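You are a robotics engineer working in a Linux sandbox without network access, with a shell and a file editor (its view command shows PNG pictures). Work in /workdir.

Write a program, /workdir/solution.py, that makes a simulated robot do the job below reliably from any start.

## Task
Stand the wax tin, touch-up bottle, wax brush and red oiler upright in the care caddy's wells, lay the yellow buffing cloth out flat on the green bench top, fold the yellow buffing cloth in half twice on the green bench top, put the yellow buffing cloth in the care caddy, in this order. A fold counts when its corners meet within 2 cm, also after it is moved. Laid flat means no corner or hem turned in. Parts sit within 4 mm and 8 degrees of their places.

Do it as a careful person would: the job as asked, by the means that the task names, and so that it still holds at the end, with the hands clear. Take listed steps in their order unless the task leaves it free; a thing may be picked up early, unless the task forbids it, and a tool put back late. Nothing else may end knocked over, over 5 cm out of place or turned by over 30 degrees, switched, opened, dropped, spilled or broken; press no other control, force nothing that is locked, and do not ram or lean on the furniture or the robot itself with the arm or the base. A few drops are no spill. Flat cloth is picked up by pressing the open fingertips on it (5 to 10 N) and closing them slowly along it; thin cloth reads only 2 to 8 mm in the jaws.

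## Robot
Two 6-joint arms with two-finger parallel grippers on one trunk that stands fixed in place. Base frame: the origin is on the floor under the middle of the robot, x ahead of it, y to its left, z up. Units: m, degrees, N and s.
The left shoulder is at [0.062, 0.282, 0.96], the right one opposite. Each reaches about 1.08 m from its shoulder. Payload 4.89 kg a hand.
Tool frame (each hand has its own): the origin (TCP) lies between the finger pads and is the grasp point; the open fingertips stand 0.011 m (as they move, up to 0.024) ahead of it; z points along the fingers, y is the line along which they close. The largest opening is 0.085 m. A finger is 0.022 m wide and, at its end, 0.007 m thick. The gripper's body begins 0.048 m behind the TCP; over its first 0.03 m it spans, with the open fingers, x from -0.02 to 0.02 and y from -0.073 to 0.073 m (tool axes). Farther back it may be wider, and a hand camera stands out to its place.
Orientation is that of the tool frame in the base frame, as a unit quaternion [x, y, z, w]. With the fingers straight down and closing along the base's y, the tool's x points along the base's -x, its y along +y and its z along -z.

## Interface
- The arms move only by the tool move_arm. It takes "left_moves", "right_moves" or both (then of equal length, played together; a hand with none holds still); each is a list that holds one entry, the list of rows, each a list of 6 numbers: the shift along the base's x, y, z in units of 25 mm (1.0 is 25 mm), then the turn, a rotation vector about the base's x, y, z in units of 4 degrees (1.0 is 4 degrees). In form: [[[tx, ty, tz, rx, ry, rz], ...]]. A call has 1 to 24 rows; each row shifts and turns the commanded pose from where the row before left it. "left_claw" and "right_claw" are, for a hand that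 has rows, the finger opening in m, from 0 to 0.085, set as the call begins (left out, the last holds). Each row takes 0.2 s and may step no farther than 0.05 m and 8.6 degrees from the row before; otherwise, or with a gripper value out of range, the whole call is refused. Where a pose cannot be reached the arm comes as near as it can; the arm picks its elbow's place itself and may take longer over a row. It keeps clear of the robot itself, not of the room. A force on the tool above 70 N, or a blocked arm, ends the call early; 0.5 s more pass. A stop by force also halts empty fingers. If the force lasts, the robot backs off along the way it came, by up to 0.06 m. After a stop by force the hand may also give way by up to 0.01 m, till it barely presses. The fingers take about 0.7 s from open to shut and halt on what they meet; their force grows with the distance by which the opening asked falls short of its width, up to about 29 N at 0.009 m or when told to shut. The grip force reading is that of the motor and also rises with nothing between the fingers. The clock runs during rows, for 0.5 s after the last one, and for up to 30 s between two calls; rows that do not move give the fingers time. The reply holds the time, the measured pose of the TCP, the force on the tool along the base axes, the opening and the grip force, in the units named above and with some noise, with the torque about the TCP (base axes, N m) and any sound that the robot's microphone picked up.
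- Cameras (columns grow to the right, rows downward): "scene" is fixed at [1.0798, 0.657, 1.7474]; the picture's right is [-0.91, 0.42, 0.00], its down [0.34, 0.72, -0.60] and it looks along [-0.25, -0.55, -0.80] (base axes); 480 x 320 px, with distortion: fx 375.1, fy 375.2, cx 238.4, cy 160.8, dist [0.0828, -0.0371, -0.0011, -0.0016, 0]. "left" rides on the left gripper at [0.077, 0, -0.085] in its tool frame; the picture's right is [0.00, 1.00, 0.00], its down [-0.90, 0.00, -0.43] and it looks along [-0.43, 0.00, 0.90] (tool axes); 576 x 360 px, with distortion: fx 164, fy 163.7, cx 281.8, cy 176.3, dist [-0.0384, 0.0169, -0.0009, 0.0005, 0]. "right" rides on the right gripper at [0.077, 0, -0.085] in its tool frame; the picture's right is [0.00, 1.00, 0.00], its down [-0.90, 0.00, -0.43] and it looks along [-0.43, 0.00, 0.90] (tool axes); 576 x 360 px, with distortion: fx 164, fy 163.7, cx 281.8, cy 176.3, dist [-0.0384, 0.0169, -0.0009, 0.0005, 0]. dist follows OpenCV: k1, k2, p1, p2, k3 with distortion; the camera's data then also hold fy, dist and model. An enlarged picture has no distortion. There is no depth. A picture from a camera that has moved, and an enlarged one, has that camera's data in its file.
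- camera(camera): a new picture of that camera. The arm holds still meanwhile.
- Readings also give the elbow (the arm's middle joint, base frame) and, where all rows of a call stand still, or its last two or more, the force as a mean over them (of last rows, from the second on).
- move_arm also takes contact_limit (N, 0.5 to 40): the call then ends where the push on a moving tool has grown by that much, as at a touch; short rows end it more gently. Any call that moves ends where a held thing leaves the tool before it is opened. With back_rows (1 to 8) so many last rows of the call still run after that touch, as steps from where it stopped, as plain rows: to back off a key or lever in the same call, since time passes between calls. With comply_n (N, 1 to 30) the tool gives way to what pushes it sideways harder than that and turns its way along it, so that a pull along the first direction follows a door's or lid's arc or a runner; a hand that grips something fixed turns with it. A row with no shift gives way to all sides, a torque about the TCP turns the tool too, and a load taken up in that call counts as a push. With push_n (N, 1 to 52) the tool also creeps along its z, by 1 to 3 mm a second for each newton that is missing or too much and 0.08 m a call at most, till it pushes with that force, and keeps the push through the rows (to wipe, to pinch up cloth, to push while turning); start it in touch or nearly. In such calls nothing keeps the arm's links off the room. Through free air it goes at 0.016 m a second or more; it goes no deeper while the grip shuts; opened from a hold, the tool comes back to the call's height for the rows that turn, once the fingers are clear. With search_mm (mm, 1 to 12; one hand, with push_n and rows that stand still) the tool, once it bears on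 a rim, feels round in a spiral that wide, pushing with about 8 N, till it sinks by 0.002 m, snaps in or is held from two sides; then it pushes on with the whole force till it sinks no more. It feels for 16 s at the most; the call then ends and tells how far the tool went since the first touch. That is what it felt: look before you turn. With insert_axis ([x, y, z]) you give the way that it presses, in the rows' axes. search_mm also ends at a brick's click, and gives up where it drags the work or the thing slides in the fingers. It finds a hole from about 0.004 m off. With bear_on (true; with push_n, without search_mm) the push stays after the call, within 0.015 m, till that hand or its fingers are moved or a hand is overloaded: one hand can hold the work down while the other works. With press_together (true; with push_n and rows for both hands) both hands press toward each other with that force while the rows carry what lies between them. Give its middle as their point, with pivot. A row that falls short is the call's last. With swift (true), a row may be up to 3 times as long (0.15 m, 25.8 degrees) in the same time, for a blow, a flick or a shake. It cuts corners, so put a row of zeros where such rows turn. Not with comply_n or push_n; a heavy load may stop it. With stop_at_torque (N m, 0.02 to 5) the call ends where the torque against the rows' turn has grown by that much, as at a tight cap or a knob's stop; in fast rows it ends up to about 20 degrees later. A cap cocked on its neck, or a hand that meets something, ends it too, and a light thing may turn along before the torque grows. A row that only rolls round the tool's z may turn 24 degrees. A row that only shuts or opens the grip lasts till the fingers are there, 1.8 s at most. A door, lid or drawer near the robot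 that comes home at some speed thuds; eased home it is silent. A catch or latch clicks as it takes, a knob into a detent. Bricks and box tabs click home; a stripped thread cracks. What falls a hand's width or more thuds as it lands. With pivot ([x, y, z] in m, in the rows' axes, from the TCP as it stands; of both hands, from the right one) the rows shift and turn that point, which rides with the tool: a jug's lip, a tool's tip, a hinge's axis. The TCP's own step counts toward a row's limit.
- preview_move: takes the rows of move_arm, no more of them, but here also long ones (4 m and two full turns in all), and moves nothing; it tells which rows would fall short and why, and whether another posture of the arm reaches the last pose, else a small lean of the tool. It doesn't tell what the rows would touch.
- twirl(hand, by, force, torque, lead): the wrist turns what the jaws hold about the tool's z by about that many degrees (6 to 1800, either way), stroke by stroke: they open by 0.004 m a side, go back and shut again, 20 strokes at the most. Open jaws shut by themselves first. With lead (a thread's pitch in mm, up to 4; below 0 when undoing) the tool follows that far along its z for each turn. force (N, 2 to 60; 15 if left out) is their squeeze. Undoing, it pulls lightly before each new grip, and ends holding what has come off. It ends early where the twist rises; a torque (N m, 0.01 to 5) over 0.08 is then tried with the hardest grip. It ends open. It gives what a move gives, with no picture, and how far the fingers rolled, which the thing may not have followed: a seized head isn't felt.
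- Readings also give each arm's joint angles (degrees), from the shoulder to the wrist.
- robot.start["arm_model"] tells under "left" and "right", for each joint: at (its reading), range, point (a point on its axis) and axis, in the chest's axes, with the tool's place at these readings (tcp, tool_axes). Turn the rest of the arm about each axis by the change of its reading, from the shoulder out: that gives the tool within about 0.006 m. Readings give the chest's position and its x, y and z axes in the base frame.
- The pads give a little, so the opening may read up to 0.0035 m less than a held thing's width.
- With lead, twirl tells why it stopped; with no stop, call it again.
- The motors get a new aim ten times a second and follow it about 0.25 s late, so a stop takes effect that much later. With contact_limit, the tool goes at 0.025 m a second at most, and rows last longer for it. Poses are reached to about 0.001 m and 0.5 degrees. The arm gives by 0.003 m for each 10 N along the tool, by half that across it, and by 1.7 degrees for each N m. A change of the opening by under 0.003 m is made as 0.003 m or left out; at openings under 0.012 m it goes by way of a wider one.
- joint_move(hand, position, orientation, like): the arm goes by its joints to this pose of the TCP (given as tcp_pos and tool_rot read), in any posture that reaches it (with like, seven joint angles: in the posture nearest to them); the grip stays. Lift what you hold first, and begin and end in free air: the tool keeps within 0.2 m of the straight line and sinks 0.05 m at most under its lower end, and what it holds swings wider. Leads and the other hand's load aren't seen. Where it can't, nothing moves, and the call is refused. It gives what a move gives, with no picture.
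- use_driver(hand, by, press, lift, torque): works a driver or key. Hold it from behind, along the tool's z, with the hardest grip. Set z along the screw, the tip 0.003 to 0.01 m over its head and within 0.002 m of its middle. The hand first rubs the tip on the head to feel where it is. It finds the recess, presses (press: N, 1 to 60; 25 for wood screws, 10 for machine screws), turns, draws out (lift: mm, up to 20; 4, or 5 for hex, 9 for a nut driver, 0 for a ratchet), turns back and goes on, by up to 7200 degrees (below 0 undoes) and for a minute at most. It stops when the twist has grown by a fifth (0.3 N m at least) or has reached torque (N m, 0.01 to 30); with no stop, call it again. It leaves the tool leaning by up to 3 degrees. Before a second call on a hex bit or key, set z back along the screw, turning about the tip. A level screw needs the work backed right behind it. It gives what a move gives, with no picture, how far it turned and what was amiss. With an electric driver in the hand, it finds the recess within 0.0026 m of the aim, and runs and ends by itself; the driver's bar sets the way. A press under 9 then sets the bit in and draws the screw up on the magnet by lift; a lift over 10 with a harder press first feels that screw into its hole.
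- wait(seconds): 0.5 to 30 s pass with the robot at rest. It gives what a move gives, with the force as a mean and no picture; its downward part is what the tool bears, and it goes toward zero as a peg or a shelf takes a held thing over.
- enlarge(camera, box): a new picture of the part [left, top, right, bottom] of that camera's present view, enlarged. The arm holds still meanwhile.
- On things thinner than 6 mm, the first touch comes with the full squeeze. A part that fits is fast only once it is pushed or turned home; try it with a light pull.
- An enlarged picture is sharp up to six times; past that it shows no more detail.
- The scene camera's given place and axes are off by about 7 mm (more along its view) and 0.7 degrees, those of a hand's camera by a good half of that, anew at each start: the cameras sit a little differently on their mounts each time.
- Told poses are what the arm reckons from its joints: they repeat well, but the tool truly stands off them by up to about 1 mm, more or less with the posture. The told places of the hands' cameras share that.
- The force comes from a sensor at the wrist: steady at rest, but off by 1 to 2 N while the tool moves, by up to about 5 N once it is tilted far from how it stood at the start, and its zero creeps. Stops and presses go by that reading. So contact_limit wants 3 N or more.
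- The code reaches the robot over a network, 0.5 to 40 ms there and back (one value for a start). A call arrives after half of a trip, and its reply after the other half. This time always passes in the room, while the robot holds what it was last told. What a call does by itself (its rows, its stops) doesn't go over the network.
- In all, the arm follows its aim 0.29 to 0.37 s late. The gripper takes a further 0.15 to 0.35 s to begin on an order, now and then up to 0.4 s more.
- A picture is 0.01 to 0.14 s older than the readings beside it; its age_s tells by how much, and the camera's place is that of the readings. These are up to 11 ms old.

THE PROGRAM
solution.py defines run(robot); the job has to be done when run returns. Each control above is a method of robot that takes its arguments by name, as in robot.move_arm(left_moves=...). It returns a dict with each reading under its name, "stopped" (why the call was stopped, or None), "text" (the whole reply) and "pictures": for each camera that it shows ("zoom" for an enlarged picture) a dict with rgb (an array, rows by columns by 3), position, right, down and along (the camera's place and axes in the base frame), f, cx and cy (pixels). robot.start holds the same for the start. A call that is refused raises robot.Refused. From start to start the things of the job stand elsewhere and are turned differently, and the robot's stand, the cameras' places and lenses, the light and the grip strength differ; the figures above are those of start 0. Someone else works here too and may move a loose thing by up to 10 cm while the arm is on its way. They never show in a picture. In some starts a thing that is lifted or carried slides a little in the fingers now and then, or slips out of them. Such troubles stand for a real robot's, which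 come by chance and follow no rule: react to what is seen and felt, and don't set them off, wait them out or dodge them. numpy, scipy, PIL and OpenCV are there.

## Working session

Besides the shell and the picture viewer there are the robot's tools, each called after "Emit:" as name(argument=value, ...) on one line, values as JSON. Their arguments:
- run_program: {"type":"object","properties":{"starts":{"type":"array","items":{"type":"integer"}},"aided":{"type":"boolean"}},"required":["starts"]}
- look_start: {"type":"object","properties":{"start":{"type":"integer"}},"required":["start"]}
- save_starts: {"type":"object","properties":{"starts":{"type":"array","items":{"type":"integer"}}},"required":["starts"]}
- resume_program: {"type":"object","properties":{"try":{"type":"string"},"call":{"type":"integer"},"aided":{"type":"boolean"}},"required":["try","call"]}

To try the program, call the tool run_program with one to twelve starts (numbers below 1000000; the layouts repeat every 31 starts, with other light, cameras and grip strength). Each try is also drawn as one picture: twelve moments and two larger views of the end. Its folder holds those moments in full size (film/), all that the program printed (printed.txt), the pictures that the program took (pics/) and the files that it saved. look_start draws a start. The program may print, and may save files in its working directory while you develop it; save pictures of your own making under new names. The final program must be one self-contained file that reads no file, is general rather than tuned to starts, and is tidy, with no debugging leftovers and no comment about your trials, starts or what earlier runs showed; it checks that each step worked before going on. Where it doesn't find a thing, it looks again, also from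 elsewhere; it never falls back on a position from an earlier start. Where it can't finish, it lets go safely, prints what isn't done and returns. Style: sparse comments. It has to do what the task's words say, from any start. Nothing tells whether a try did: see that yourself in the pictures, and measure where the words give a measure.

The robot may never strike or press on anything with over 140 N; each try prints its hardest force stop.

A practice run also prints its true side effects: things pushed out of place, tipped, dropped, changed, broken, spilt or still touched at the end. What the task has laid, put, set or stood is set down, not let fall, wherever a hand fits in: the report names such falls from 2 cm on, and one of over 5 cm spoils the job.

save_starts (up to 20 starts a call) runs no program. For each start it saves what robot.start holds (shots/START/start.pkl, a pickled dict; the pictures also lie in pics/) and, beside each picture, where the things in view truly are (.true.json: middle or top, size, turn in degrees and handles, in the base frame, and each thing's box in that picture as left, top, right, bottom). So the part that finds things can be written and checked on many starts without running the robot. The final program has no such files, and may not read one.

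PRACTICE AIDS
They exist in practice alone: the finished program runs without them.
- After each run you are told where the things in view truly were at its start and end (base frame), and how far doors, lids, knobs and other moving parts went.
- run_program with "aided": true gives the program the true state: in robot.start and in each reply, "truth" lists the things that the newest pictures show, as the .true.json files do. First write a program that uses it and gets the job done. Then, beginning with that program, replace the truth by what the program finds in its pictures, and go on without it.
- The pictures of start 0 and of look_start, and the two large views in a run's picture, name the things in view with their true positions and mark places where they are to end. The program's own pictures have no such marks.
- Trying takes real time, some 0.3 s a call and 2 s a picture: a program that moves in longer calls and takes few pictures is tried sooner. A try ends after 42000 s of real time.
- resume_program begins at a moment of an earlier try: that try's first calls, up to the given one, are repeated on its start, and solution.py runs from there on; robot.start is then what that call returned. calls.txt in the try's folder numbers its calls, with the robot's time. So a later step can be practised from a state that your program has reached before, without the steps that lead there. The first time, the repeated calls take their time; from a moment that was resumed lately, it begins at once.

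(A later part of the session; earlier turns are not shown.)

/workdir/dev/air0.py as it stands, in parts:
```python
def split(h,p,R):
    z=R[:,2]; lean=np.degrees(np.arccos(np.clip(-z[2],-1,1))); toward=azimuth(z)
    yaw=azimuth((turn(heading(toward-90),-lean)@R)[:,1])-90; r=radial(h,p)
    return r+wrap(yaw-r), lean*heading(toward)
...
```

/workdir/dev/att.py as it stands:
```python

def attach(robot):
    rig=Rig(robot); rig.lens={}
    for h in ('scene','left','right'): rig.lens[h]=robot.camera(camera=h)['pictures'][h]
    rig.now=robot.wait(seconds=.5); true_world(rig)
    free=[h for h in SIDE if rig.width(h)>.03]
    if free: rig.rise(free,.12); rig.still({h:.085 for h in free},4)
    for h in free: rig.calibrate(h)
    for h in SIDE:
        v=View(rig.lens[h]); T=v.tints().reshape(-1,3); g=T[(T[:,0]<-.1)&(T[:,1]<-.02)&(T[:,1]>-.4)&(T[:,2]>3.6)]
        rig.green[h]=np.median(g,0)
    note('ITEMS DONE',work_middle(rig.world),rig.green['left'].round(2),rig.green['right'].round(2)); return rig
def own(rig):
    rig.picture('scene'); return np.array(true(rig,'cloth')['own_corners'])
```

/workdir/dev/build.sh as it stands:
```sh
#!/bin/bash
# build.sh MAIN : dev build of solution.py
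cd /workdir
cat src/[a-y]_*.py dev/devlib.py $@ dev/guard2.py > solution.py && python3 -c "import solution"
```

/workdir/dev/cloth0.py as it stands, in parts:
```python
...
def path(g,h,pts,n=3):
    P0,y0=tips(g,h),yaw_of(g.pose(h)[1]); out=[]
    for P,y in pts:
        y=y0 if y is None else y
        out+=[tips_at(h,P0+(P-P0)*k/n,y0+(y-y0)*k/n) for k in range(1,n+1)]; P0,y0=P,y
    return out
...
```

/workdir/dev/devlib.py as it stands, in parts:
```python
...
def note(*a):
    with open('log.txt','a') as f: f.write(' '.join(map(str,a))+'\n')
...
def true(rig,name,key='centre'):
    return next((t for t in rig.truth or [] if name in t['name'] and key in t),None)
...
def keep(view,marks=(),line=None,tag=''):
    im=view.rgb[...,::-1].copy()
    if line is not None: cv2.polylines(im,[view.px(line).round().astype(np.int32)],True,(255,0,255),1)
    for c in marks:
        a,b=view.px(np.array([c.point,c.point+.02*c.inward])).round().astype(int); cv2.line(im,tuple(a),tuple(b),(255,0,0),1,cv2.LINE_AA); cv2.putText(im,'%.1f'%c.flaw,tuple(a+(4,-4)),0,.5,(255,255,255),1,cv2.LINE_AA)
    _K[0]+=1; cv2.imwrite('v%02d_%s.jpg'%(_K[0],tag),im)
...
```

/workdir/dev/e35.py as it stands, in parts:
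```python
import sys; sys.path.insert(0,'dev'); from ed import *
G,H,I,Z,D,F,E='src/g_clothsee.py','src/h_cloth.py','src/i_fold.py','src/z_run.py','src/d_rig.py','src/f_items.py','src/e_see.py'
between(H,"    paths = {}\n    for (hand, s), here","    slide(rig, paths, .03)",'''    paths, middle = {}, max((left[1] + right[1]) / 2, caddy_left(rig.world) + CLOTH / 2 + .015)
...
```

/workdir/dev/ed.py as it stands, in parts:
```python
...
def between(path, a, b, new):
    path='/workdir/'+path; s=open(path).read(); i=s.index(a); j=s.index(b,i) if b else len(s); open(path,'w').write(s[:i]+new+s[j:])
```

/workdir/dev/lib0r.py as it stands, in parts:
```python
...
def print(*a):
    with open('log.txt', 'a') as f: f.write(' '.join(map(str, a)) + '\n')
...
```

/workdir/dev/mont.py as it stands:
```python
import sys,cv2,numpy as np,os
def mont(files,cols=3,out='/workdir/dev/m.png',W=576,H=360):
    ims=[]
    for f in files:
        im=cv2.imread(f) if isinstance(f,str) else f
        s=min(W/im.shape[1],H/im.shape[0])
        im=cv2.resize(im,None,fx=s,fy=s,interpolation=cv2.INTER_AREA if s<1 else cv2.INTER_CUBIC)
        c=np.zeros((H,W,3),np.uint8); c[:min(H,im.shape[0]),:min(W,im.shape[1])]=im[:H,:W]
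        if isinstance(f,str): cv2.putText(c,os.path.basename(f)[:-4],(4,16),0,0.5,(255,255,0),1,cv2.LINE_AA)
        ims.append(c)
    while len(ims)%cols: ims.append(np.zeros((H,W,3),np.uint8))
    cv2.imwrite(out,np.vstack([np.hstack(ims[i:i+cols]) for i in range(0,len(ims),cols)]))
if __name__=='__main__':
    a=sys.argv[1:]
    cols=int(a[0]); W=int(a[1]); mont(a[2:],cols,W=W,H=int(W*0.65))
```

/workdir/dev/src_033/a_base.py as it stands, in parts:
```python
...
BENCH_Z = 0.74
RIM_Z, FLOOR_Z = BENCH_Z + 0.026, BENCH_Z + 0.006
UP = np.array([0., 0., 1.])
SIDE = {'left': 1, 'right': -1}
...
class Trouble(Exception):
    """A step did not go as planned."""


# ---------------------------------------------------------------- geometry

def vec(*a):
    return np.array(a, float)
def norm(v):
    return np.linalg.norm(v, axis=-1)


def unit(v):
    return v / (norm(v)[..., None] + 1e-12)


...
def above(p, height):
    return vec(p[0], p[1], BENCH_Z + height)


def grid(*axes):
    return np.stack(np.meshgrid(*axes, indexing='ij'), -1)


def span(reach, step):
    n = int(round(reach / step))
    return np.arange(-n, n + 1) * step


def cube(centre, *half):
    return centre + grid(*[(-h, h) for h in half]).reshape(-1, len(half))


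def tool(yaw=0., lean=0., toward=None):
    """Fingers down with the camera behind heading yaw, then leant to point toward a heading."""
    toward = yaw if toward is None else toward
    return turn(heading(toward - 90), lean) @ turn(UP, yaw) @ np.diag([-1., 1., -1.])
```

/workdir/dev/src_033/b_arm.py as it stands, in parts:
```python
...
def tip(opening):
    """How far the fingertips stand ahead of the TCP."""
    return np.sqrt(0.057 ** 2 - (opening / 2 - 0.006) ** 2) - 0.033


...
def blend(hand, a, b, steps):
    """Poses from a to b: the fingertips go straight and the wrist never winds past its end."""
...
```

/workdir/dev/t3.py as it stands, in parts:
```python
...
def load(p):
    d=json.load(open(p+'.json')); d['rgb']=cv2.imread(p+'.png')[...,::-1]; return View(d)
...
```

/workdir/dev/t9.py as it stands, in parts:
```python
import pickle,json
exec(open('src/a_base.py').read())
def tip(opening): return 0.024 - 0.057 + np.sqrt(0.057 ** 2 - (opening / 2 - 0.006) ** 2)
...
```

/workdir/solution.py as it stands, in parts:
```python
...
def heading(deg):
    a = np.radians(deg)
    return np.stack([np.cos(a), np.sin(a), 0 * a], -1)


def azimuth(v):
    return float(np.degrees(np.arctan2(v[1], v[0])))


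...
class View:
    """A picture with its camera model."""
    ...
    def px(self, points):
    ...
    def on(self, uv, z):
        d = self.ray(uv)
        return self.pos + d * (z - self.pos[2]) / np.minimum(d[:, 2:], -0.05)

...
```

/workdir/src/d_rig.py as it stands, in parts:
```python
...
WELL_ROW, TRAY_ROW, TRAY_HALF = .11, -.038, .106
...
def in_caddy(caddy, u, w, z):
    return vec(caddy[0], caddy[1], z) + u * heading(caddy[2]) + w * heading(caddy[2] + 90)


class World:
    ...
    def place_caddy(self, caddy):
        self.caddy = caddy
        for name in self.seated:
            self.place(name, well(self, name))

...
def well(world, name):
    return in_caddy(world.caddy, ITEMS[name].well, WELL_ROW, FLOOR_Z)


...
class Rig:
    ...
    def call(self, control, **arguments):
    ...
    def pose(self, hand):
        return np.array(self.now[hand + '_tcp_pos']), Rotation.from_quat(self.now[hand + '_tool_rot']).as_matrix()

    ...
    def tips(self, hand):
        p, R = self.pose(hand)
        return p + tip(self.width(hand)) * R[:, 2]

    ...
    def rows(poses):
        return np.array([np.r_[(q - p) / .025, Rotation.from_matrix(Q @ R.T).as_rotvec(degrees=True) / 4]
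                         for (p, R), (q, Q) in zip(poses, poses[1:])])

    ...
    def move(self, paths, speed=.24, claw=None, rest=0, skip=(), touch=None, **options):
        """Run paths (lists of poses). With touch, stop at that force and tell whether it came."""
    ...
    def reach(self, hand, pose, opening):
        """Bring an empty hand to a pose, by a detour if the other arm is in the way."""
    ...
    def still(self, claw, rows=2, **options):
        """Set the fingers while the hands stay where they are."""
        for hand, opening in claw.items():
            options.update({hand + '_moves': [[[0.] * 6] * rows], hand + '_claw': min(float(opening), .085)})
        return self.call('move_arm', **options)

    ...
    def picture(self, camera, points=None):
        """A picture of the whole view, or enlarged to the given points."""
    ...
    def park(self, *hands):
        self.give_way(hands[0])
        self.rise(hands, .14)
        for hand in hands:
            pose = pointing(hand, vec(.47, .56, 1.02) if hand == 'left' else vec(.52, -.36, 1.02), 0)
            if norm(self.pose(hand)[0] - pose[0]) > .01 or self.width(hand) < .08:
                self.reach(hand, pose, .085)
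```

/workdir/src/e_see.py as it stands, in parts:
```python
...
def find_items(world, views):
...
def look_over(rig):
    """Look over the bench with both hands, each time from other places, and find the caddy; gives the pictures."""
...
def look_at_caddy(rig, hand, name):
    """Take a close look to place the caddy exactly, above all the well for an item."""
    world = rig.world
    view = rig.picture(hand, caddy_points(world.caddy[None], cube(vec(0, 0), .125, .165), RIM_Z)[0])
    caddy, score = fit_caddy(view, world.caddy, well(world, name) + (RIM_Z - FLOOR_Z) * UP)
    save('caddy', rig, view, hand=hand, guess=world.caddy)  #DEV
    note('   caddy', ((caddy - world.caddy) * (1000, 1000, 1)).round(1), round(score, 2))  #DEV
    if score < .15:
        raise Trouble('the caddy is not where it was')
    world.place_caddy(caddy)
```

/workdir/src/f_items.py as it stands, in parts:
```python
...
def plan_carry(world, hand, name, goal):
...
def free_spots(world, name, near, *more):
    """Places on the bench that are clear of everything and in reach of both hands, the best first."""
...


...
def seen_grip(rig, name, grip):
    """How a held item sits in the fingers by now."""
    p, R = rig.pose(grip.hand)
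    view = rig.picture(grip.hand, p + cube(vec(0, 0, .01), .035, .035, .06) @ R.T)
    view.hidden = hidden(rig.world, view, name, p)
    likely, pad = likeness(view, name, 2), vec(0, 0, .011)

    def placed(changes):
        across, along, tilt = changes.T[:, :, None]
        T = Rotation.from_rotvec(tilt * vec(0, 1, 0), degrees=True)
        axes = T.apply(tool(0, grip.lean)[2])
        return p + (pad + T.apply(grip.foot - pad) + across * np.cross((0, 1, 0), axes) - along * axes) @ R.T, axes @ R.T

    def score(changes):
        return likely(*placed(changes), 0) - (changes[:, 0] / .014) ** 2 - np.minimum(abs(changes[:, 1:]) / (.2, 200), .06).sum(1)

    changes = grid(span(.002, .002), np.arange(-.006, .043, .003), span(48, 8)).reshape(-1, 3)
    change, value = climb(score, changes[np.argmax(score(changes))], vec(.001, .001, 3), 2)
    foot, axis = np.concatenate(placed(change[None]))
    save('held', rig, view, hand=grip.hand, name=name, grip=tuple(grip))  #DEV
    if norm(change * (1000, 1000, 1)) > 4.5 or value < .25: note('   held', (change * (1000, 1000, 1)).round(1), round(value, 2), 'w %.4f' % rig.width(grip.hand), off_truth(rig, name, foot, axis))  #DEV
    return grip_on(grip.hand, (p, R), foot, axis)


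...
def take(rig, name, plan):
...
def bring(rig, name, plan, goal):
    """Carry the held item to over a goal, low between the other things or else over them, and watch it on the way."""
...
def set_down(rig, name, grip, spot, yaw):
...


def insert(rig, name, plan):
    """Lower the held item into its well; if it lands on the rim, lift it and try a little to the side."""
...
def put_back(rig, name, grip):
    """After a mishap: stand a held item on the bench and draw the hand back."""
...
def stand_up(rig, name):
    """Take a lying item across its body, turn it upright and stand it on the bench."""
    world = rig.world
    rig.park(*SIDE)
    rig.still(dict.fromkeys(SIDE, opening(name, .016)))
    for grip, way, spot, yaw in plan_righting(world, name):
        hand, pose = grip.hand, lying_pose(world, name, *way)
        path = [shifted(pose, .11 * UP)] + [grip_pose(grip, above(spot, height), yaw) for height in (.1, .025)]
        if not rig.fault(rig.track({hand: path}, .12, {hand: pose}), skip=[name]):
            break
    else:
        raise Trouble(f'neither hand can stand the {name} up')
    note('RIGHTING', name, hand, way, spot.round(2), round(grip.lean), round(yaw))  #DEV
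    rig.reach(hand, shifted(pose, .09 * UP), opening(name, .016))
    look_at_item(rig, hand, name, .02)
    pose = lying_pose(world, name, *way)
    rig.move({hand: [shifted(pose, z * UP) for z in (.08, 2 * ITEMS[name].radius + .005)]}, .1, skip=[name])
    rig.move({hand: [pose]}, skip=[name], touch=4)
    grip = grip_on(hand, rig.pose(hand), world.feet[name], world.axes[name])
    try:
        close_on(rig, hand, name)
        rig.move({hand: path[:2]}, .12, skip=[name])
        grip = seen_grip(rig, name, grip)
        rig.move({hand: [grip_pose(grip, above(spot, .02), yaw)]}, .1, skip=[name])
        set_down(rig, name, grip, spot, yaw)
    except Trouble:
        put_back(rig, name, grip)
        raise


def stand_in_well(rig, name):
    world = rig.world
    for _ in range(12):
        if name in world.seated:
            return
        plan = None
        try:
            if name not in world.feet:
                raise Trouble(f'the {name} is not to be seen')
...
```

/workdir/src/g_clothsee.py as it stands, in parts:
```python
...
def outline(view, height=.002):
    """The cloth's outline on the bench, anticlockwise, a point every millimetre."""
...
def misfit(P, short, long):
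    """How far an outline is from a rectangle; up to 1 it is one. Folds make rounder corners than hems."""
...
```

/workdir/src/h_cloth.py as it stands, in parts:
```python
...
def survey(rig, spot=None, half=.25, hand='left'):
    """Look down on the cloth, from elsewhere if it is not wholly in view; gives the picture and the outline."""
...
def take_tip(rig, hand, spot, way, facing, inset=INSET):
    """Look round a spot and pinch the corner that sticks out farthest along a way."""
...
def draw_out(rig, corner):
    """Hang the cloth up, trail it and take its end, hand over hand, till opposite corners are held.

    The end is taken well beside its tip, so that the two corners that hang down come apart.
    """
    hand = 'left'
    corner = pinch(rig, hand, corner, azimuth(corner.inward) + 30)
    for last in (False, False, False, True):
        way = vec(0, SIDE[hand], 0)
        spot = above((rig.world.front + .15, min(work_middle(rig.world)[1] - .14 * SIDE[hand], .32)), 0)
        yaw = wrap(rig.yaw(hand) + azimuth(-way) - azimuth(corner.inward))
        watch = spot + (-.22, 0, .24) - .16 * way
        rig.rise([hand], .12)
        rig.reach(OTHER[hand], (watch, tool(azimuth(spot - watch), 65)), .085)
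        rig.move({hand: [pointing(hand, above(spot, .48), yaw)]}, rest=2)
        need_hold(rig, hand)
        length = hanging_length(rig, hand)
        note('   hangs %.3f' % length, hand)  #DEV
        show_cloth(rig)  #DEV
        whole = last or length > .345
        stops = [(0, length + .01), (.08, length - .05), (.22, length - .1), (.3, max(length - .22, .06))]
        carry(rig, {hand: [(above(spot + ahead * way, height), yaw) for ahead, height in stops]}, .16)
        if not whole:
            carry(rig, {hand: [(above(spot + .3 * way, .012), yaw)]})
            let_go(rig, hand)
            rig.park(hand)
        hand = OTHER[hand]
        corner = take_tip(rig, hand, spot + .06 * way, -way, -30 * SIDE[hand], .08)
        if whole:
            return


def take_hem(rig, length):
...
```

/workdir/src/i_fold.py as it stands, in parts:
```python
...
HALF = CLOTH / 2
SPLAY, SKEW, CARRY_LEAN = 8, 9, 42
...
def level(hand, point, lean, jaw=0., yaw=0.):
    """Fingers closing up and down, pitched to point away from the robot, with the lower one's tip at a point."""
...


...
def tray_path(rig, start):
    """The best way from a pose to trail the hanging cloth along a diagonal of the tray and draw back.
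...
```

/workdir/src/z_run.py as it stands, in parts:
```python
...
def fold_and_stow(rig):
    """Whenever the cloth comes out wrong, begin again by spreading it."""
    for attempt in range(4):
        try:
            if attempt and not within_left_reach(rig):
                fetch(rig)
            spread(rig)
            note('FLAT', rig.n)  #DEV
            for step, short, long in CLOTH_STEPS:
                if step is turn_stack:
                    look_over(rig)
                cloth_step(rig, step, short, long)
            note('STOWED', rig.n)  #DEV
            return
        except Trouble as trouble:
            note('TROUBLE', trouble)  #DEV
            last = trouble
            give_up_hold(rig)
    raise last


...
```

```bash
cd /workdir && cat > dev/e36.py <<'EOF'
import sys; sys.path.insert(0,'dev'); from ed import *
G,H,I,Z,D,F,E='src/g_clothsee.py','src/h_cloth.py','src/i_fold.py','src/z_run.py','src/d_rig.py','src/f_items.py','src/e_see.py'
sub(H,"    The end is taken well beside its tip,","    The left hand takes the end last, well beside its tip,")
sub(H,"whole = last or length > .345","whole = last or hand == 'right' and length > .365")
sub(H,"        corner = take_tip(rig, hand, spot + .06 * way, -way, -30 * SIDE[hand], .08)\n        if whole:\n            return\n",
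"        if whole:\n            return take_tip(rig, hand, spot + .06 * way, -way, -30, .08)\n        corner = take_tip(rig, hand, spot + .06 * way, -way, -60 * SIDE[hand])\n")
sub(E,"        raise Trouble('the caddy is not where it was')\n    world.place_caddy(caddy)",
"        raise Trouble('the caddy is not where it was')\n    world.place_caddy(world.caddy + (caddy - world.caddy) * np.interp(score, (.13, .25), (0, 1)))")
sub(E,"if score < .15:\n        raise Trouble('the caddy","if score < .13:\n        raise Trouble('the caddy")
between(F,"    def score(changes):","    change, value = climb",'''    def score(changes):
        doubt = np.minimum((changes[:, 0] / .014) ** 2, .04) + np.minimum(abs(changes[:, 1:]) / (.2, 200), .06).sum(1)
        return likely(*placed(changes), 0) - doubt

    changes = np.vstack([grid(across, np.arange(-.006, .043, .003), tilts).reshape(-1, 3)
                         for across, tilts in ((span(.002, .002), span(48, 8)), (span(.021, .003), [0]))])
''')
between(F,"def stand_in_well(","",'''def transfer(rig, name, plan, spot=None):
    """Carry an item to a spot on the bench or, without one, into its well."""
    try:
        take(rig, name, plan)
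        if spot is None:
            return insert(rig, name, plan)
        bring(rig, name, plan, spot)
        set_down(rig, name, plan.grip, spot, plan.yaw_to)
    except Trouble:
        put_back(rig, name, plan.grip)
        raise


def move_aside(rig, name, near):
    spot = free_spots(rig.world, name, near)[0]
    plan = plan_carry(rig.world, 'left', name, spot) or plan_carry(rig.world, 'right', name, spot)
    if not plan:
        raise Hemmed(f'neither hand can get at the {name}')
    transfer(rig, name, plan, spot)


def make_way(rig, name):
    """Move the standing item that is nearest to another one away from it."""
    world, place = rig.world, rig.world.feet[name]
    loose = [other for other in world.feet if other != name and other not in world.seated and world.axes[other] is UP]
    nearest = min(loose, key=lambda other: norm(world.feet[other] - place), default=None)
    if nearest and norm(world.feet[nearest] - place) < .15:
        move_aside(rig, nearest, place + .25 * unit(world.feet[nearest] - place))


def stand_in_well(rig, name):
    world, hemmed = rig.world, 0
    for _ in range(14):
        try:
            if name not in world.feet:
                raise Trouble(f'the {name} is not to be seen')
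            if hemmed:
                world.posts['cloth'] = []  # it gives way to the fingers
            if hemmed > 1:
                make_way(rig, name)
            if world.axes[name] is not UP:
                stand_up(rig, name)
                continue
            plan = plan_carry(world, 'right', name, well(world, name))
            note('ITEM', name, rig.n, plan and np.round([plan.grip.lean, *plan[2:]], 3).tolist())  #DEV
            if plan:
                return transfer(rig, name, plan)
            move_aside(rig, name, world.feet[name])
        except Trouble as trouble:
            note('TROUBLE', trouble)  #DEV
            hemmed += isinstance(trouble, Hemmed)
            find_items(world, look_over(rig))
    raise Trouble(f'the {name} is not in its well')
''')
sub(F,"raise Trouble(f'neither hand can stand the {name} up')","raise Hemmed(f'neither hand can stand the {name} up')")
sub('src/a_base.py','''    """A step did not go as planned."""
''','''    """A step did not go as planned."""


class Hemmed(Trouble):
    """There is no room to take an item."""
''')
sub(Z,"for attempt in range(4):","for attempt in range(6):")
EOF
python3 dev/e36.py && bash dev/build.sh src/z_run.py && sed -n '/^def draw_out/,/^def take_hem/p' src/h_cloth.py | tail -16; ls dev/mk*.py; head -c 600 dev/mk5.py; cat dev/rough.py
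```

```text
        note('   hangs %.3f' % length, hand)  #DEV
        show_cloth(rig)  #DEV
        whole = last or hand == 'right' and length > .365
        stops = [(0, length + .01), (.08, length - .05), (.22, length - .1), (.3, max(length - .22, .06))]
        carry(rig, {hand: [(above(spot + ahead * way, height), yaw) for ahead, height in stops]}, .16)
        if not whole:
            carry(rig, {hand: [(above(spot + .3 * way, .012), yaw)]})
            let_go(rig, hand)
            rig.park(hand)
        hand = OTHER[hand]
        if whole:
            return take_tip(rig, hand, spot + .06 * way, -way, -30, .08)
        corner = take_tip(rig, hand, spot + .06 * way, -way, -60 * SIDE[hand])


def take_hem(rig, length):
dev/mk1.py
dev/mk2.py
dev/mk3.py
dev/mk4.py
dev/mk5.py
exec(open('/workdir/dev/mk4.py').read())
def attach(robot):
    rig=Rig(robot); find_things(rig); rig.park('right'); return rig
def _poly(names):
    m.wide=.002; M=work_middle(RIG.world)+UP*.002; f=lambda *p:np.array([M+(x,y,0) for x,y in p]); L=.165
    d=-.1 if 'pull_back' in names else 0
    return f((L+d,L),(-L+d,L),(-L+d,-L),(L+d,-L))
m.poly=_poly
import sys,re,glob,math,numpy as np
rows=[]
for d in sorted(sum([glob.glob(f'runs/{r}_*') for r in sys.argv[1:]],[])):
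    T=open(d+'/log.txt').read()
    if 'ITEMS DONE' not in T: continue
    st=None
    for l in T.split('ITEMS DONE')[1].split('\n'):
        w=l.split()
        if not w: continue
        if w[0]=='cloth':
            C=np.array(eval(l.strip()[6:l.strip().index(']]')+2])); o=float(re.search(r'\]\] ([\d.]+)',l).group(1))
            if st and st['k']==0: st['i']=np.argsort(C[:,1])[1:3]; st['k']=1
            elif st and st['k']==1: st['d']=np.linalg.norm((C[st['i'][0]]-C[st['i'][1]])[:2]); st['k']=2
        if w[0]=='taut':
            if st: st['T2']=float(w[1])
            elif float(w[1])>.315: st=dict(k=0,T=float(w[1]))
        if w[0]=='pinch' and st: st['w']=float(w[2])
        if w[0]=='TROUBLE': st=None
        if w[0]=='ROUND' and st: rows.append((st['d'],st['T'],st['w'],o)); st=None
print(' '.join('%d:T%d,w%.0f>%d'%(d/10+.5,T*100,w*1000,o*100) for d,T,w,o in sorted(rows)))
```

```bash
cd /workdir && for f in runs/03[035]_*/log.txt; do grep -B2 "in tray" $f | python3 -c "
import sys,itertools,math
L=[l.strip() for l in sys.stdin]
for i,l in enumerate(L):
    if l.startswith('in tray'):
        c=L[i-2]; C=eval(c[6:c.index(']]')+2]); print('${f:5:12}',L[i-1][6:],l[8:],'top',c.split('top')[1].split()[0],'true',int(max(math.dist(a,b) for a,b in itertools.combinations(C,2))))"; done; python3 dev/mont.py 4 250 $(for s in 165 169 157 160; do ls runs/035_start$s/v*survey.jpg | sort -V | tail -1; done)
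```

```text
030_start101 [166. 168. 168. 169.] blunt 9 skew 4 area 0.248 -12 misfit 1.1 top 24 true 16
030_start103 [167. 163. 171. 173.] blunt 8 skew 5 area 0.250 -13 misfit 1.0 top 30 true 14
030_start108 [167. 165. 169. 166.] blunt 4 skew 4 area 0.246 -13 misfit 0.6 top 20 true 6
030_start116 [165. 158. 171. 173.] blunt 5 skew 5 area 0.245 -11 misfit 1.1 top 31 true 12
030_start120 [165. 163. 173. 170.] blunt 8 skew 1 area 0.249 -16 misfit 1.0 top 26 true 10
033_start125 [140. 165. 151. 171.] blunt 7 skew 27 area 0.213 -15 misfit 3.1 top 48 true 16
033_start133 [160. 153. 153. 174.] blunt 9 skew 20 area 0.225 -16 misfit 1.7 top 32 true 10
033_start141 [169. 167. 165. 167.] blunt 4 skew 1 area 0.248 -13 misfit 0.5 top 27 true 14
033_start144 [175. 167. 146. 167.] blunt 8 skew 18 area 0.235 -13 misfit 2.4 top 33 true 14
033_start148 [153. 160. 161. 174.] blunt 7 skew 11 area 0.230 -16 misfit 1.7 top 33 true 9
033_start153 [155. 164. 157. 169.] blunt 7 skew 10 area 0.228 -12 misfit 1.4 top 30 true 15
033_start154 [165. 161. 170. 169.] blunt 6 skew 4 area 0.243 -17 misfit 0.8 top 29 true 9
035_start155 [164. 164. 169. 166.] blunt 3 skew 1 area 0.243 -12 misfit 0.4 top 21 true 7
035_start157 [160. 159. 151. 170.] blunt 5 skew 6 area 0.226 -16 misfit 1.9 top 31 true 13
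035_start159 [167. 164. 158. 171.] blunt 4 skew 3 area 0.241 -14 misfit 1.1 top 26 true 7
035_start160 [163. 157. 156. 168.] blunt 8 skew 7 area 0.227 -16 misfit 1.3 top 29 true 12
035_start165 [177. 166. 142. 169.] blunt 9 skew 18 area 0.232 -10 misfit 2.9 top 31 true 14
035_start169 [159. 166. 162. 166.] blunt 12 skew 2 area 0.234 -17 misfit 1.0 top 31 true 14
035_start171 [171. 165. 152. 173.] blunt 12 skew 2 area 0.238 -14 misfit 1.8 top 32 true 7
035_start173 [168. 165. 153. 172.] blunt 11 skew 4 area 0.238 -9 misfit 1.6 top 33 true 7
```

View /workdir/dev/m.png

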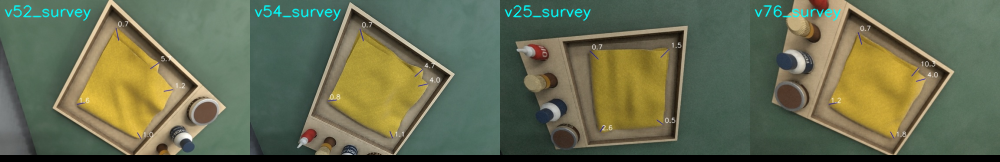

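```bash
cd /workdir && cat > dev/t40.py <<'EOF'
import sys,glob,json; sys.path.insert(0,'/workdir')
from solution import *
out=[]
for s in sys.argv[1:]:
    r='runs/'+s.replace('_','_start'); f=sorted(glob.glob(r+'/pics/*_zoom.png'),key=lambda f:int(f.split('/')[-1].split('_')[0]))[-1]
    d=json.load(open(f[:-4]+'.json')); d['rgb']=cv2.imread(f)[...,::-1]; v=View(d)
    l=[l for l in open(r+'/log.txt') if l.startswith('   cloth')][-1].strip(); C=np.array(eval(l[6:l.index(']]')+2]))/1000+(0,0,.74)
    hsv=cv2.cvtColor(v.rgb,cv2.COLOR_RGB2HSV); m=(hsv[...,1]>150)&(hsv[...,0]>15)&(hsv[...,0]<35); M=v.on(np.argwhere(m)[:,::-1].astype(float),.752).mean(0)
    a=azimuth(C.mean(0)-M)+45; g=grid(span(.105,.0006),span(.105,.0006)); P=M+g[...,:1]*heading(a)+g[...,1:]*heading(a+90)
    uv=v.px(P).astype(np.float32); im=cv2.remap(v.rgb,uv[...,0],uv[...,1],cv2.INTER_CUBIC)[...,::-1]; im=cv2.convertScaleAbs(im,alpha=1.9,beta=-70); cv2.putText(im,s+' '+f.split('/')[-1][:3],(5,15),0,.5,(255,255,255),1); out.append(im)
cv2.imwrite('dev/m.png',np.vstack([np.hstack(out[i:i+3]) for i in range(0,len(out),3)]))
EOF
for s in 165 169 160 171 173 157 155 159; do echo -n "$s $(ls runs/035_start$s/pics | grep zoom.png | sort -n | tail -1) $(tail -1 runs/035_start$s/calls.txt); "; done; python3 dev/t40.py 035_165 035_169 035_160 035_171 035_173 035_157
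```

```text
165 692_zoom.png 644 1045.5 s move_arm; 169 715_zoom.png 671 1118.2 s move_arm; 160 896_zoom.png 850 1442.9 s move_arm; 171 582_zoom.png 535 880.8 s move_arm; 173 464_zoom.png 422 658.3 s move_arm; 157 439_zoom.png 397 609.0 s move_arm; 155 504_zoom.png 463 763.3 s move_arm; 159 392_zoom.png 354 585.8 s move_arm; 
```

View /workdir/dev/m.png

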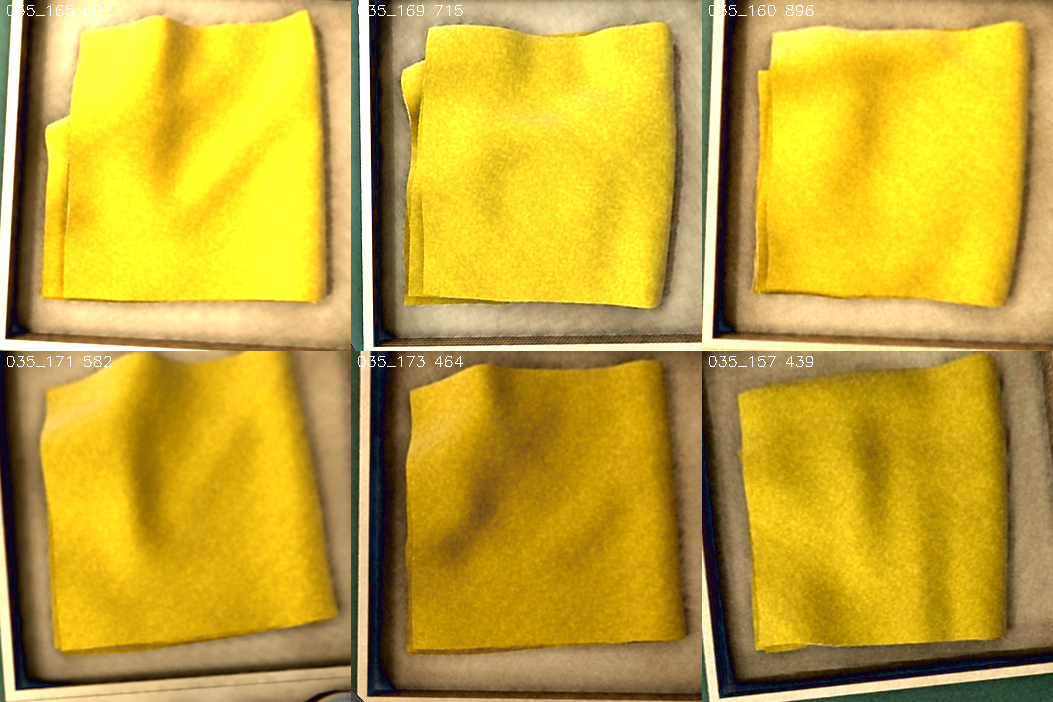

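```bash
cd /workdir && for f in runs/03[035]_*/log.txt; do grep -q "in tray" $f && echo "${f:5:3}_${f:14:3} $(grep 'STEP stow' $f | tail -1 | cut -c11-) $(grep 'tray way' $f | tail -1 | cut -c13-) $(grep -B1 'in tray' $f | head -1 | cut -c10-31)"; done
```

```text
030_101 368 -135 (555) lean 35 [166. 168. 168. 169.] 
030_103 373 -135 (549) lean 35 [167. 163. 171. 173.] 
030_108 689 -135 (548) lean 35 [167. 165. 169. 166.] 
030_116 387 135 (183) lean 35 [165. 158. 171. 173.] 
030_120 685 -45 (569) lean 35 [165. 163. 173. 170.] 
033_125 554 -135 (544) lean 35 [140. 165. 151. 171.] 
033_133 366 135 (172) lean 35 [160. 153. 153. 174.] 
033_141 635 -45 (587) lean 35 [169. 167. 165. 167.] 
033_144 419 45 (188) lean 35 [175. 167. 146. 167.] 
033_148 866 -45 (510) lean 35 [153. 160. 161. 174.] 
033_153 438 -45 (578) lean 35 [155. 164. 157. 169.] 
033_154 594 -135 (555) lean 35 [165. 161. 170. 169.] 
035_155 440 135 (212) lean 35 [164. 164. 169. 166.] 
035_157 374 -45 (499) lean 35 [160. 159. 151. 170.] 
035_159 331 135 (218) lean 35 [167. 164. 158. 171.] 
035_160 827 45 (198) lean 35 [163. 157. 156. 168.] 
035_165 621 -135 (549) lean 35 [177. 166. 142. 169.] 
035_169 648 -45 (556) lean 35 [159. 166. 162. 166.] 
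035_171 511 45 (158) lean 35 [171. 165. 152. 173.] 
035_173 399 45 (178) lean 35 [168. 165. 153. 172.] 
```

```bash
cd /workdir && diff <(sed -n '/^def turn_stack/,$p;/^SPLAY/p;/^CREEP/p' dev/src_030/i_fold.py | grep -v DEV) <(sed -n '/^def turn_stack/,$p;/^SPLAY/p;/^CREEP/p' dev/src_033/i_fold.py| grep -v DEV) | cut -c1-170; cat dev/x11.py | cut -c1-220; sed -n '399,416p' runs/035_start173/calls.txt | tr '\n' ';'
```

```text
4a5
>     check_fold(Q, HALF)

def snap(rig,h=.16):
    keep(rig.picture('scene',cube(rig.tips('right')-.1*UP,h,h,.1)),tag='snap'); show_cloth(rig)
def run(robot):
    rig=attach(robot); y=rig.tips('right')[1]
    rig.park('left')
    rig.move({'right': [level('right', above((rig.world.front + x, y), z), lean) for x, z, lean in ((0, .04, 80), (.03, .14, 45), (.06, .28, CARRY_LEAN))]}, .12)
    snap(rig)
    path = tray_path(rig, rig.pose('right'))
    rig.move({'right': path[:1]}, .15, rest=3); snap(rig)
    rig.move({'right': path[1:3]}, .1); snap(rig)
    rig.move({'right': path[3:5]}, .1); snap(rig)
    rig.still({'right': .03}, 4)
    rig.move({'right': path[5:]}, .1, skip=['caddy'])
    rig.rise(['right'],.16); keep(rig.picture('right',cube(in_caddy(rig.world.caddy,0,TRAY_ROW,FLOOR_Z),.13,.13,0)),tag='snap'); show_cloth(rig)
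399 614.2 s enlarge;400 618.1 s move_arm;401 620.5 s move_arm;402 621.6 s move_arm;403 623.4 s move_arm;404 624.7 s move_arm;405 626.0 s move_arm;406 628.1 s move_arm;407 629.3 s move_arm;408 629.3 s camera;409 629.4 s enlarge;410 631.2 s move_arm;411 632.2 s move_arm;412 635.4 s move_arm;413 638.9 s move_arm;414 638.9 s camera;415 644.4 s move_arm;416 648.2 s move_arm;
```

```bash
cd /workdir
cat > dev/x15.py <<'EOF'

def snap(rig,h=.13):
    c=rig.tips('right'); c[2]=max(c[2]-.11,.8)
    keep(rig.picture('scene',cube(c,h*.7,h*.7,.1)),tag='snap'); keep(rig.picture('left',cube(c,h*.7,h*.7,.11)),tag='snap')
def top(rig):
    v=survey(rig,in_caddy(rig.world.caddy,0,TRAY_ROW,BENCH_Z),.16,'right')[0]; C=np.array(true(rig,'cloth')['own_corners']); P=outline(v,.012); M=P.mean(0); misfit(P,HALF,HALF)
    note('SPREAD %.0f'%(1000*norm(C[:,None]-C).max()))
    a=azimuth(C.mean(0)-M)+45; g=grid(span(.115,.0008),span(.115,.0008)); P=M+g[...,:1]*heading(a)+g[...,1:]*heading(a+90)
    uv=v.px(P).astype(np.float32); im=cv2.remap(v.rgb,uv[...,0],uv[...,1],cv2.INTER_CUBIC)[...,::-1]; cv2.imwrite('top.png',cv2.convertScaleAbs(im,alpha=1.7,beta=-60))
def run(robot):
    rig=attach(robot); y=rig.tips('right')[1]
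    rig.park('left')
    rig.move({'right': [level('right', above((rig.world.front + x, y), z), lean) for x, z, lean in ((0, .04, 80), (.03, .14, 50), (.08, .28, CARRY_LEAN))]}, .12)
    path = tray_path(rig, rig.pose('right'))
    rig.move({'right': path[:2]}, .15, rest=3)
    M=in_caddy(rig.world.caddy,0,TRAY_ROW,.9); w=M+(-.1,.42,0); rig.reach('left',(w,tool(azimuth(M-w),45)),.085); snap(rig)
    rig.move({'right': path[2:3]}, .1); snap(rig)
    for p in blend('right',path[2],path[3],3): rig.move({'right': [p]}, .1); snap(rig)
    rig.move({'right': path[4:5]}, .1)
    rig.still({'right': .03}, 4)
    rig.move({'right': path[5:]}, .1, skip=['caddy']); top(rig)
EOF
bash dev/build.sh dev/att.py src/z_run.py dev/x15.py
```

```text
(no output)
```

Emit:
resume_program(try="035_start173", call=410, aided=true)

```text
start 173: the program ran to its end; ended at 670 s after 33 calls; force stops 0; side effects: none; picture: runs/036_start173/film.png
truly, at the start (base frame, m): care caddy middle [0.847, -0.395, 0.753], turned 133.0 degrees; small wax tin middle [0.88, -0.025, 0.76], turned 170.0 degrees; touch-up bottle middle [0.705, -0.035, 0.783], turned 72.0 degrees; wax brush middle [0.679, 0.321, 0.782], turned 65.0 degrees; red oiler middle [0.746, 0.161, 0.782], turned -6.0 degrees; yellow buffing cloth middle [0.823, 0.239, 0.763], its own corners [[0.752, 0.214, 0.741], [0.835, 0.15, 0.741], [0.823, 0.174, 0.778], [0.805, 0.37, 0.741]], 19% lying open; green bench top top [0.92, -0.125, 0.74], turned -90.0 degrees; care caddy top [0.875, -0.369, 0.746], turned 133.0 degrees; model drawer middle [0.704, 0.545, 0.765], turned -93.0 degrees; bed slat middle [0.89, 0.488, 0.753], turned -90.0 degrees; bed slat middle [0.89, 0.529, 0.753], turned -90.0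 degrees
truly, at the end (base frame, m): care caddy middle [0.847, -0.395, 0.753], turned 133.0 degrees; small wax tin middle [0.818, -0.527, 0.766], turned 165.0 degrees; touch-up bottle middle [0.772, -0.477, 0.789], turned 46.0 degrees; wax brush middle [0.736, -0.439, 0.788], turned -1.0 degrees; red oiler middle [0.704, -0.404, 0.788], turned -69.0 degrees; yellow buffing cloth middle [0.868, -0.36, 0.752], its own corners [[0.755, -0.36, 0.749], [0.759, -0.358, 0.75], [0.76, -0.36, 0.752], [0.753, -0.36, 0.747]], 25% lying open; green bench top top [0.92, -0.125, 0.74], turned -90.0 degrees; care caddy top [0.875, -0.369, 0.746], turned 133.0 degrees; model drawer middle [0.704, 0.545, 0.765], turned -93.0 degrees
```

```bash
cd /workdir && tail -3 runs/036_start173/log.txt; r=runs/036_start173; python3 dev/mont.py 4 270 $r/v0{1,3,5,7}_snap.jpg $r/v0{2,4,6,8}_snap.jpg
```

```text
   shape [168. 167. 154. 171.] blunt 15 skew 5 area 0.238
SPREAD 9
real 1419
```

View /workdir/dev/m.png

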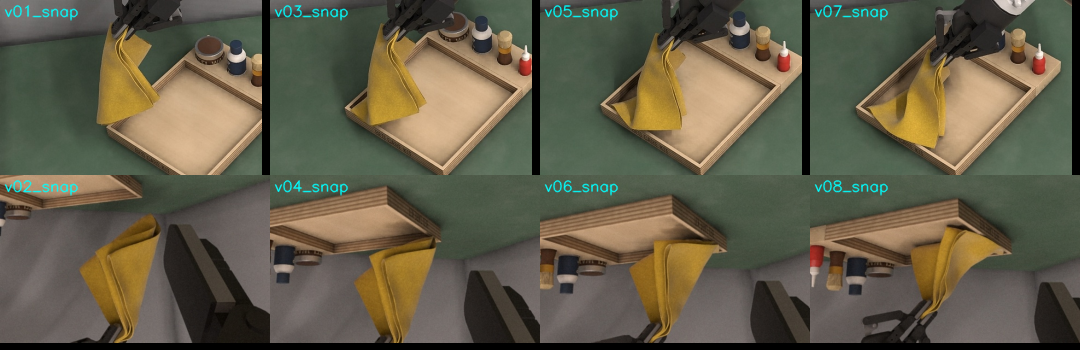

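```bash
cd /workdir && cat > dev/x16.py <<'EOF'

OUT=[]
def rect(rig,tag):
    M=in_caddy(rig.world.caddy,0,TRAY_ROW,.752); v=rig.picture('scene',cube(M,.13,.13,0)); C=np.array(true(rig,'cloth')['own_corners'])
    a=YAW[0]+45; g=grid(span(.112,.0009),span(.112,.0009)); P=M+g[...,:1]*heading(a)+g[...,1:]*heading(a+90)
    uv=v.px(P).astype(np.float32); im=cv2.convertScaleAbs(cv2.remap(v.rgb,uv[...,0],uv[...,1],cv2.INTER_CUBIC)[...,::-1],alpha=1.7,beta=-80)
    cv2.putText(im,tag,(4,14),0,.5,(255,255,255),1); OUT.append(im); n=-len(OUT)%4
    A=OUT+[0*im]*n; cv2.imwrite('top.png',np.vstack([np.hstack(A[i:i+4]) for i in range(0,len(A),4)]))
YAW=[0]
def run(robot):
    rig=attach(robot); y=rig.tips('right')[1]
    rig.park('left')
    rig.move({'right': [level('right', above((rig.world.front + x, y), z), lean) for x, z, lean in ((0, .04, 80), (.03, .14, 50), (.08, .28, CARRY_LEAN))]}, .12)
    path = tray_path(rig, rig.pose('right')); yaw=YAW[0]=azimuth(-path[0][1][:,2])
    half=HALF/np.sqrt(2); H=2*half-.035; end=in_caddy(rig.world.caddy,0,TRAY_ROW,FLOOR_Z)+(H-half-.002)*heading(yaw)+.014*UP
    def P(back,height,lean=42,tw=0,side=0):
        R=tool(yaw+tw-90,lean,yaw+tw+180); return end-back*heading(yaw)+side*heading(yaw+90)+height*UP-tip(0)*R[:,2],R
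    def go(*stops,v=.1,rest=0): rig.move({'right':[P(*s) for s in stops]},v,rest=rest,skip=['caddy'])
    def swift(*stops): rig.call('move_arm',right_moves=[rig.rows([rig.pose('right')]+[P(*s) for s in stops]).tolist()],swift=True)
    rig.move({'right': path[:1]}, .15)
    for tag,f in variants(go,swift,H):
        try: go((H-.02,H+.02),v=.2,rest=3); f(); go((0,0,35)); rect(rig,tag)
        except Trouble as t: note(tag,t)
        go((.1,H+.06),v=.2)
EOF
cat > dev/x17.py <<'EOF'
def variants(go,swift,H):
    base=[(H-.06,H-.04),(.07,.06)]
    return [('base',lambda:go(*base)),
     ('relift',lambda:go(*base,(.02,.02),(.07,.12),(.02,.02),(.07,.12),(.03,.04))),
     ('swift',lambda:swift((.11,.13),(.03,.04))),
     ('tw+20',lambda:go((H-.02,H+.01,42,20),(H-.06,H-.04,42,20),(.07,.06,42,15))),
     ('tw-20',lambda:go((H-.02,H+.01,42,-20),(H-.06,H-.04,42,-20),(.07,.06,42,-15))),
     ('drag',lambda:go((H+.03,H+.03),(H-.01,H-.04),(.1,.125),(.04,.07))),
     ('lean60',lambda:go((H-.04,H+.01,60),(H-.08,H-.04,60),(.06,.07,50))),
     ('lean22',lambda:go((H-.02,H+.02,22),(H-.06,H-.04,22),(.07,.06,25)))]
EOF
bash dev/build.sh dev/att.py src/z_run.py dev/x16.py dev/x17.py
```

```text
(no output)
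```

Emit:
resume_program(try="035_start173", call=410, aided=true)

```text
start 173: the program ran to its end; ended at 722 s after 53 calls; force stops 0; side effects: ck cloth is still touched; picture: runs/037_start173/film.png
truly, at the start (base frame, m): care caddy middle [0.847, -0.395, 0.753], turned 133.0 degrees; small wax tin middle [0.88, -0.025, 0.76], turned 170.0 degrees; touch-up bottle middle [0.705, -0.035, 0.783], turned 72.0 degrees; wax brush middle [0.679, 0.321, 0.782], turned 65.0 degrees; red oiler middle [0.746, 0.161, 0.782], turned -6.0 degrees; yellow buffing cloth middle [0.823, 0.239, 0.763], its own corners [[0.752, 0.214, 0.741], [0.835, 0.15, 0.741], [0.823, 0.174, 0.778], [0.805, 0.37, 0.741]], 19% lying open; green bench top top [0.92, -0.125, 0.74], turned -90.0 degrees; care caddy top [0.875, -0.369, 0.746], turned 133.0 degrees; model drawer middle [0.704, 0.545, 0.765], turned -93.0 degrees; bed slat middle [0.89, 0.488, 0.753], turned -90.0 degrees; bed slat middle [0.89, 0.529, 0.753], turned -90.0 degrees
truly, at the end (base frame, m): care caddy middle [0.847, -0.395, 0.753], turned 133.0 degrees; small wax tin middle [0.818, -0.527, 0.766], turned 165.0 degrees; touch-up bottle middle [0.772, -0.477, 0.789], turned 46.0 degrees; wax brush middle [0.736, -0.439, 0.788], turned -1.0 degrees; red oiler middle [0.704, -0.404, 0.788], turned -69.0 degrees; yellow buffing cloth middle [0.903, -0.364, 0.939], its own corners [[0.872, -0.363, 1.044], [0.874, -0.363, 1.043], [0.874, -0.363, 1.045], [0.871, -0.365, 1.043]], 10% lying open; green bench top top [0.92, -0.125, 0.74], turned -90.0 degrees; care caddy top [0.875, -0.369, 0.746], turned 133.0 degrees; model drawer middle [0.704, 0.545, 0.765], turned -93.0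 degrees
```

View /workdir/runs/037_start173/top.png

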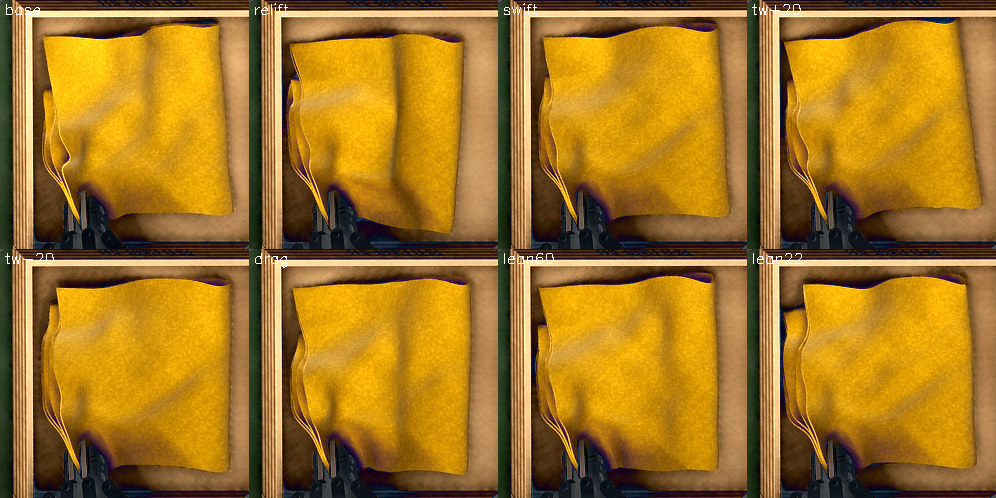

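```bash
cd /workdir && cat > dev/x17.py <<'EOF'
def variants(go,swift,H):
    def v(l,t,t2): return ('l%d t%d/%d'%(l,t,t2),lambda:go((H-.02,H+.02,l,t),(H-.06,H-.04,l,t),(.07,.06,max(l,30),t2)))
    def s(l,t): return ('swift l%d t%d'%(l,t),lambda:(go((H-.02,H+.02,l,t),rest=2),swift((.11,.13,l,t),(.03,.04,35,t/2))))
    def c(l,t,d): return ('curve l%d t%d %d'%(l,t,d*1000),lambda:go((H-.02,H+.02,l,t),(H-.05,H-.04,l,t,d/2),(.07,.06,max(l,30),t*.7,d)))
    return [v(42,-35,-25),v(42,-50,-35),v(28,-25,-20),v(28,-45,-30),v(15,-30,-20),s(30,-30),c(35,-30,.03),c(35,-30,-.03)]
EOF
bash dev/build.sh dev/att.py src/z_run.py dev/x16.py dev/x17.py
```

```text
(no output)
```

Emit:
resume_program(try="035_start173", call=410, aided=true)

```text
start 173: the program ran to its end; ended at 722 s after 53 calls; force stops 0; side effects: ck cloth is still touched; picture: runs/038_start173/film.png
truly, at the start (base frame, m): care caddy middle [0.847, -0.395, 0.753], turned 133.0 degrees; small wax tin middle [0.88, -0.025, 0.76], turned 170.0 degrees; touch-up bottle middle [0.705, -0.035, 0.783], turned 72.0 degrees; wax brush middle [0.679, 0.321, 0.782], turned 65.0 degrees; red oiler middle [0.746, 0.161, 0.782], turned -6.0 degrees; yellow buffing cloth middle [0.823, 0.239, 0.763], its own corners [[0.752, 0.214, 0.741], [0.835, 0.15, 0.741], [0.823, 0.174, 0.778], [0.805, 0.37, 0.741]], 19% lying open; green bench top top [0.92, -0.125, 0.74], turned -90.0 degrees; care caddy top [0.875, -0.369, 0.746], turned 133.0 degrees; model drawer middle [0.704, 0.545, 0.765], turned -93.0 degrees; bed slat middle [0.89, 0.488, 0.753], turned -90.0 degrees; bed slat middle [0.89, 0.529, 0.753], turned -90.0 degrees
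truly, at the end (base frame, m): care caddy middle [0.847, -0.395, 0.753], turned 133.0 degrees; small wax tin middle [0.818, -0.527, 0.766], turned 165.0 degrees; touch-up bottle middle [0.772, -0.477, 0.789], turned 46.0 degrees; wax brush middle [0.736, -0.439, 0.788], turned -1.0 degrees; red oiler middle [0.704, -0.404, 0.788], turned -69.0 degrees; yellow buffing cloth middle [0.902, -0.367, 0.939], its own corners [[0.873, -0.363, 1.044], [0.875, -0.363, 1.044], [0.874, -0.364, 1.045], [0.872, -0.366, 1.044]], 10% lying open; green bench top top [0.92, -0.125, 0.74], turned -90.0 degrees; care caddy top [0.875, -0.369, 0.746], turned 133.0 degrees; model drawer middle [0.704, 0.545, 0.765], turned -93.0 degrees
```

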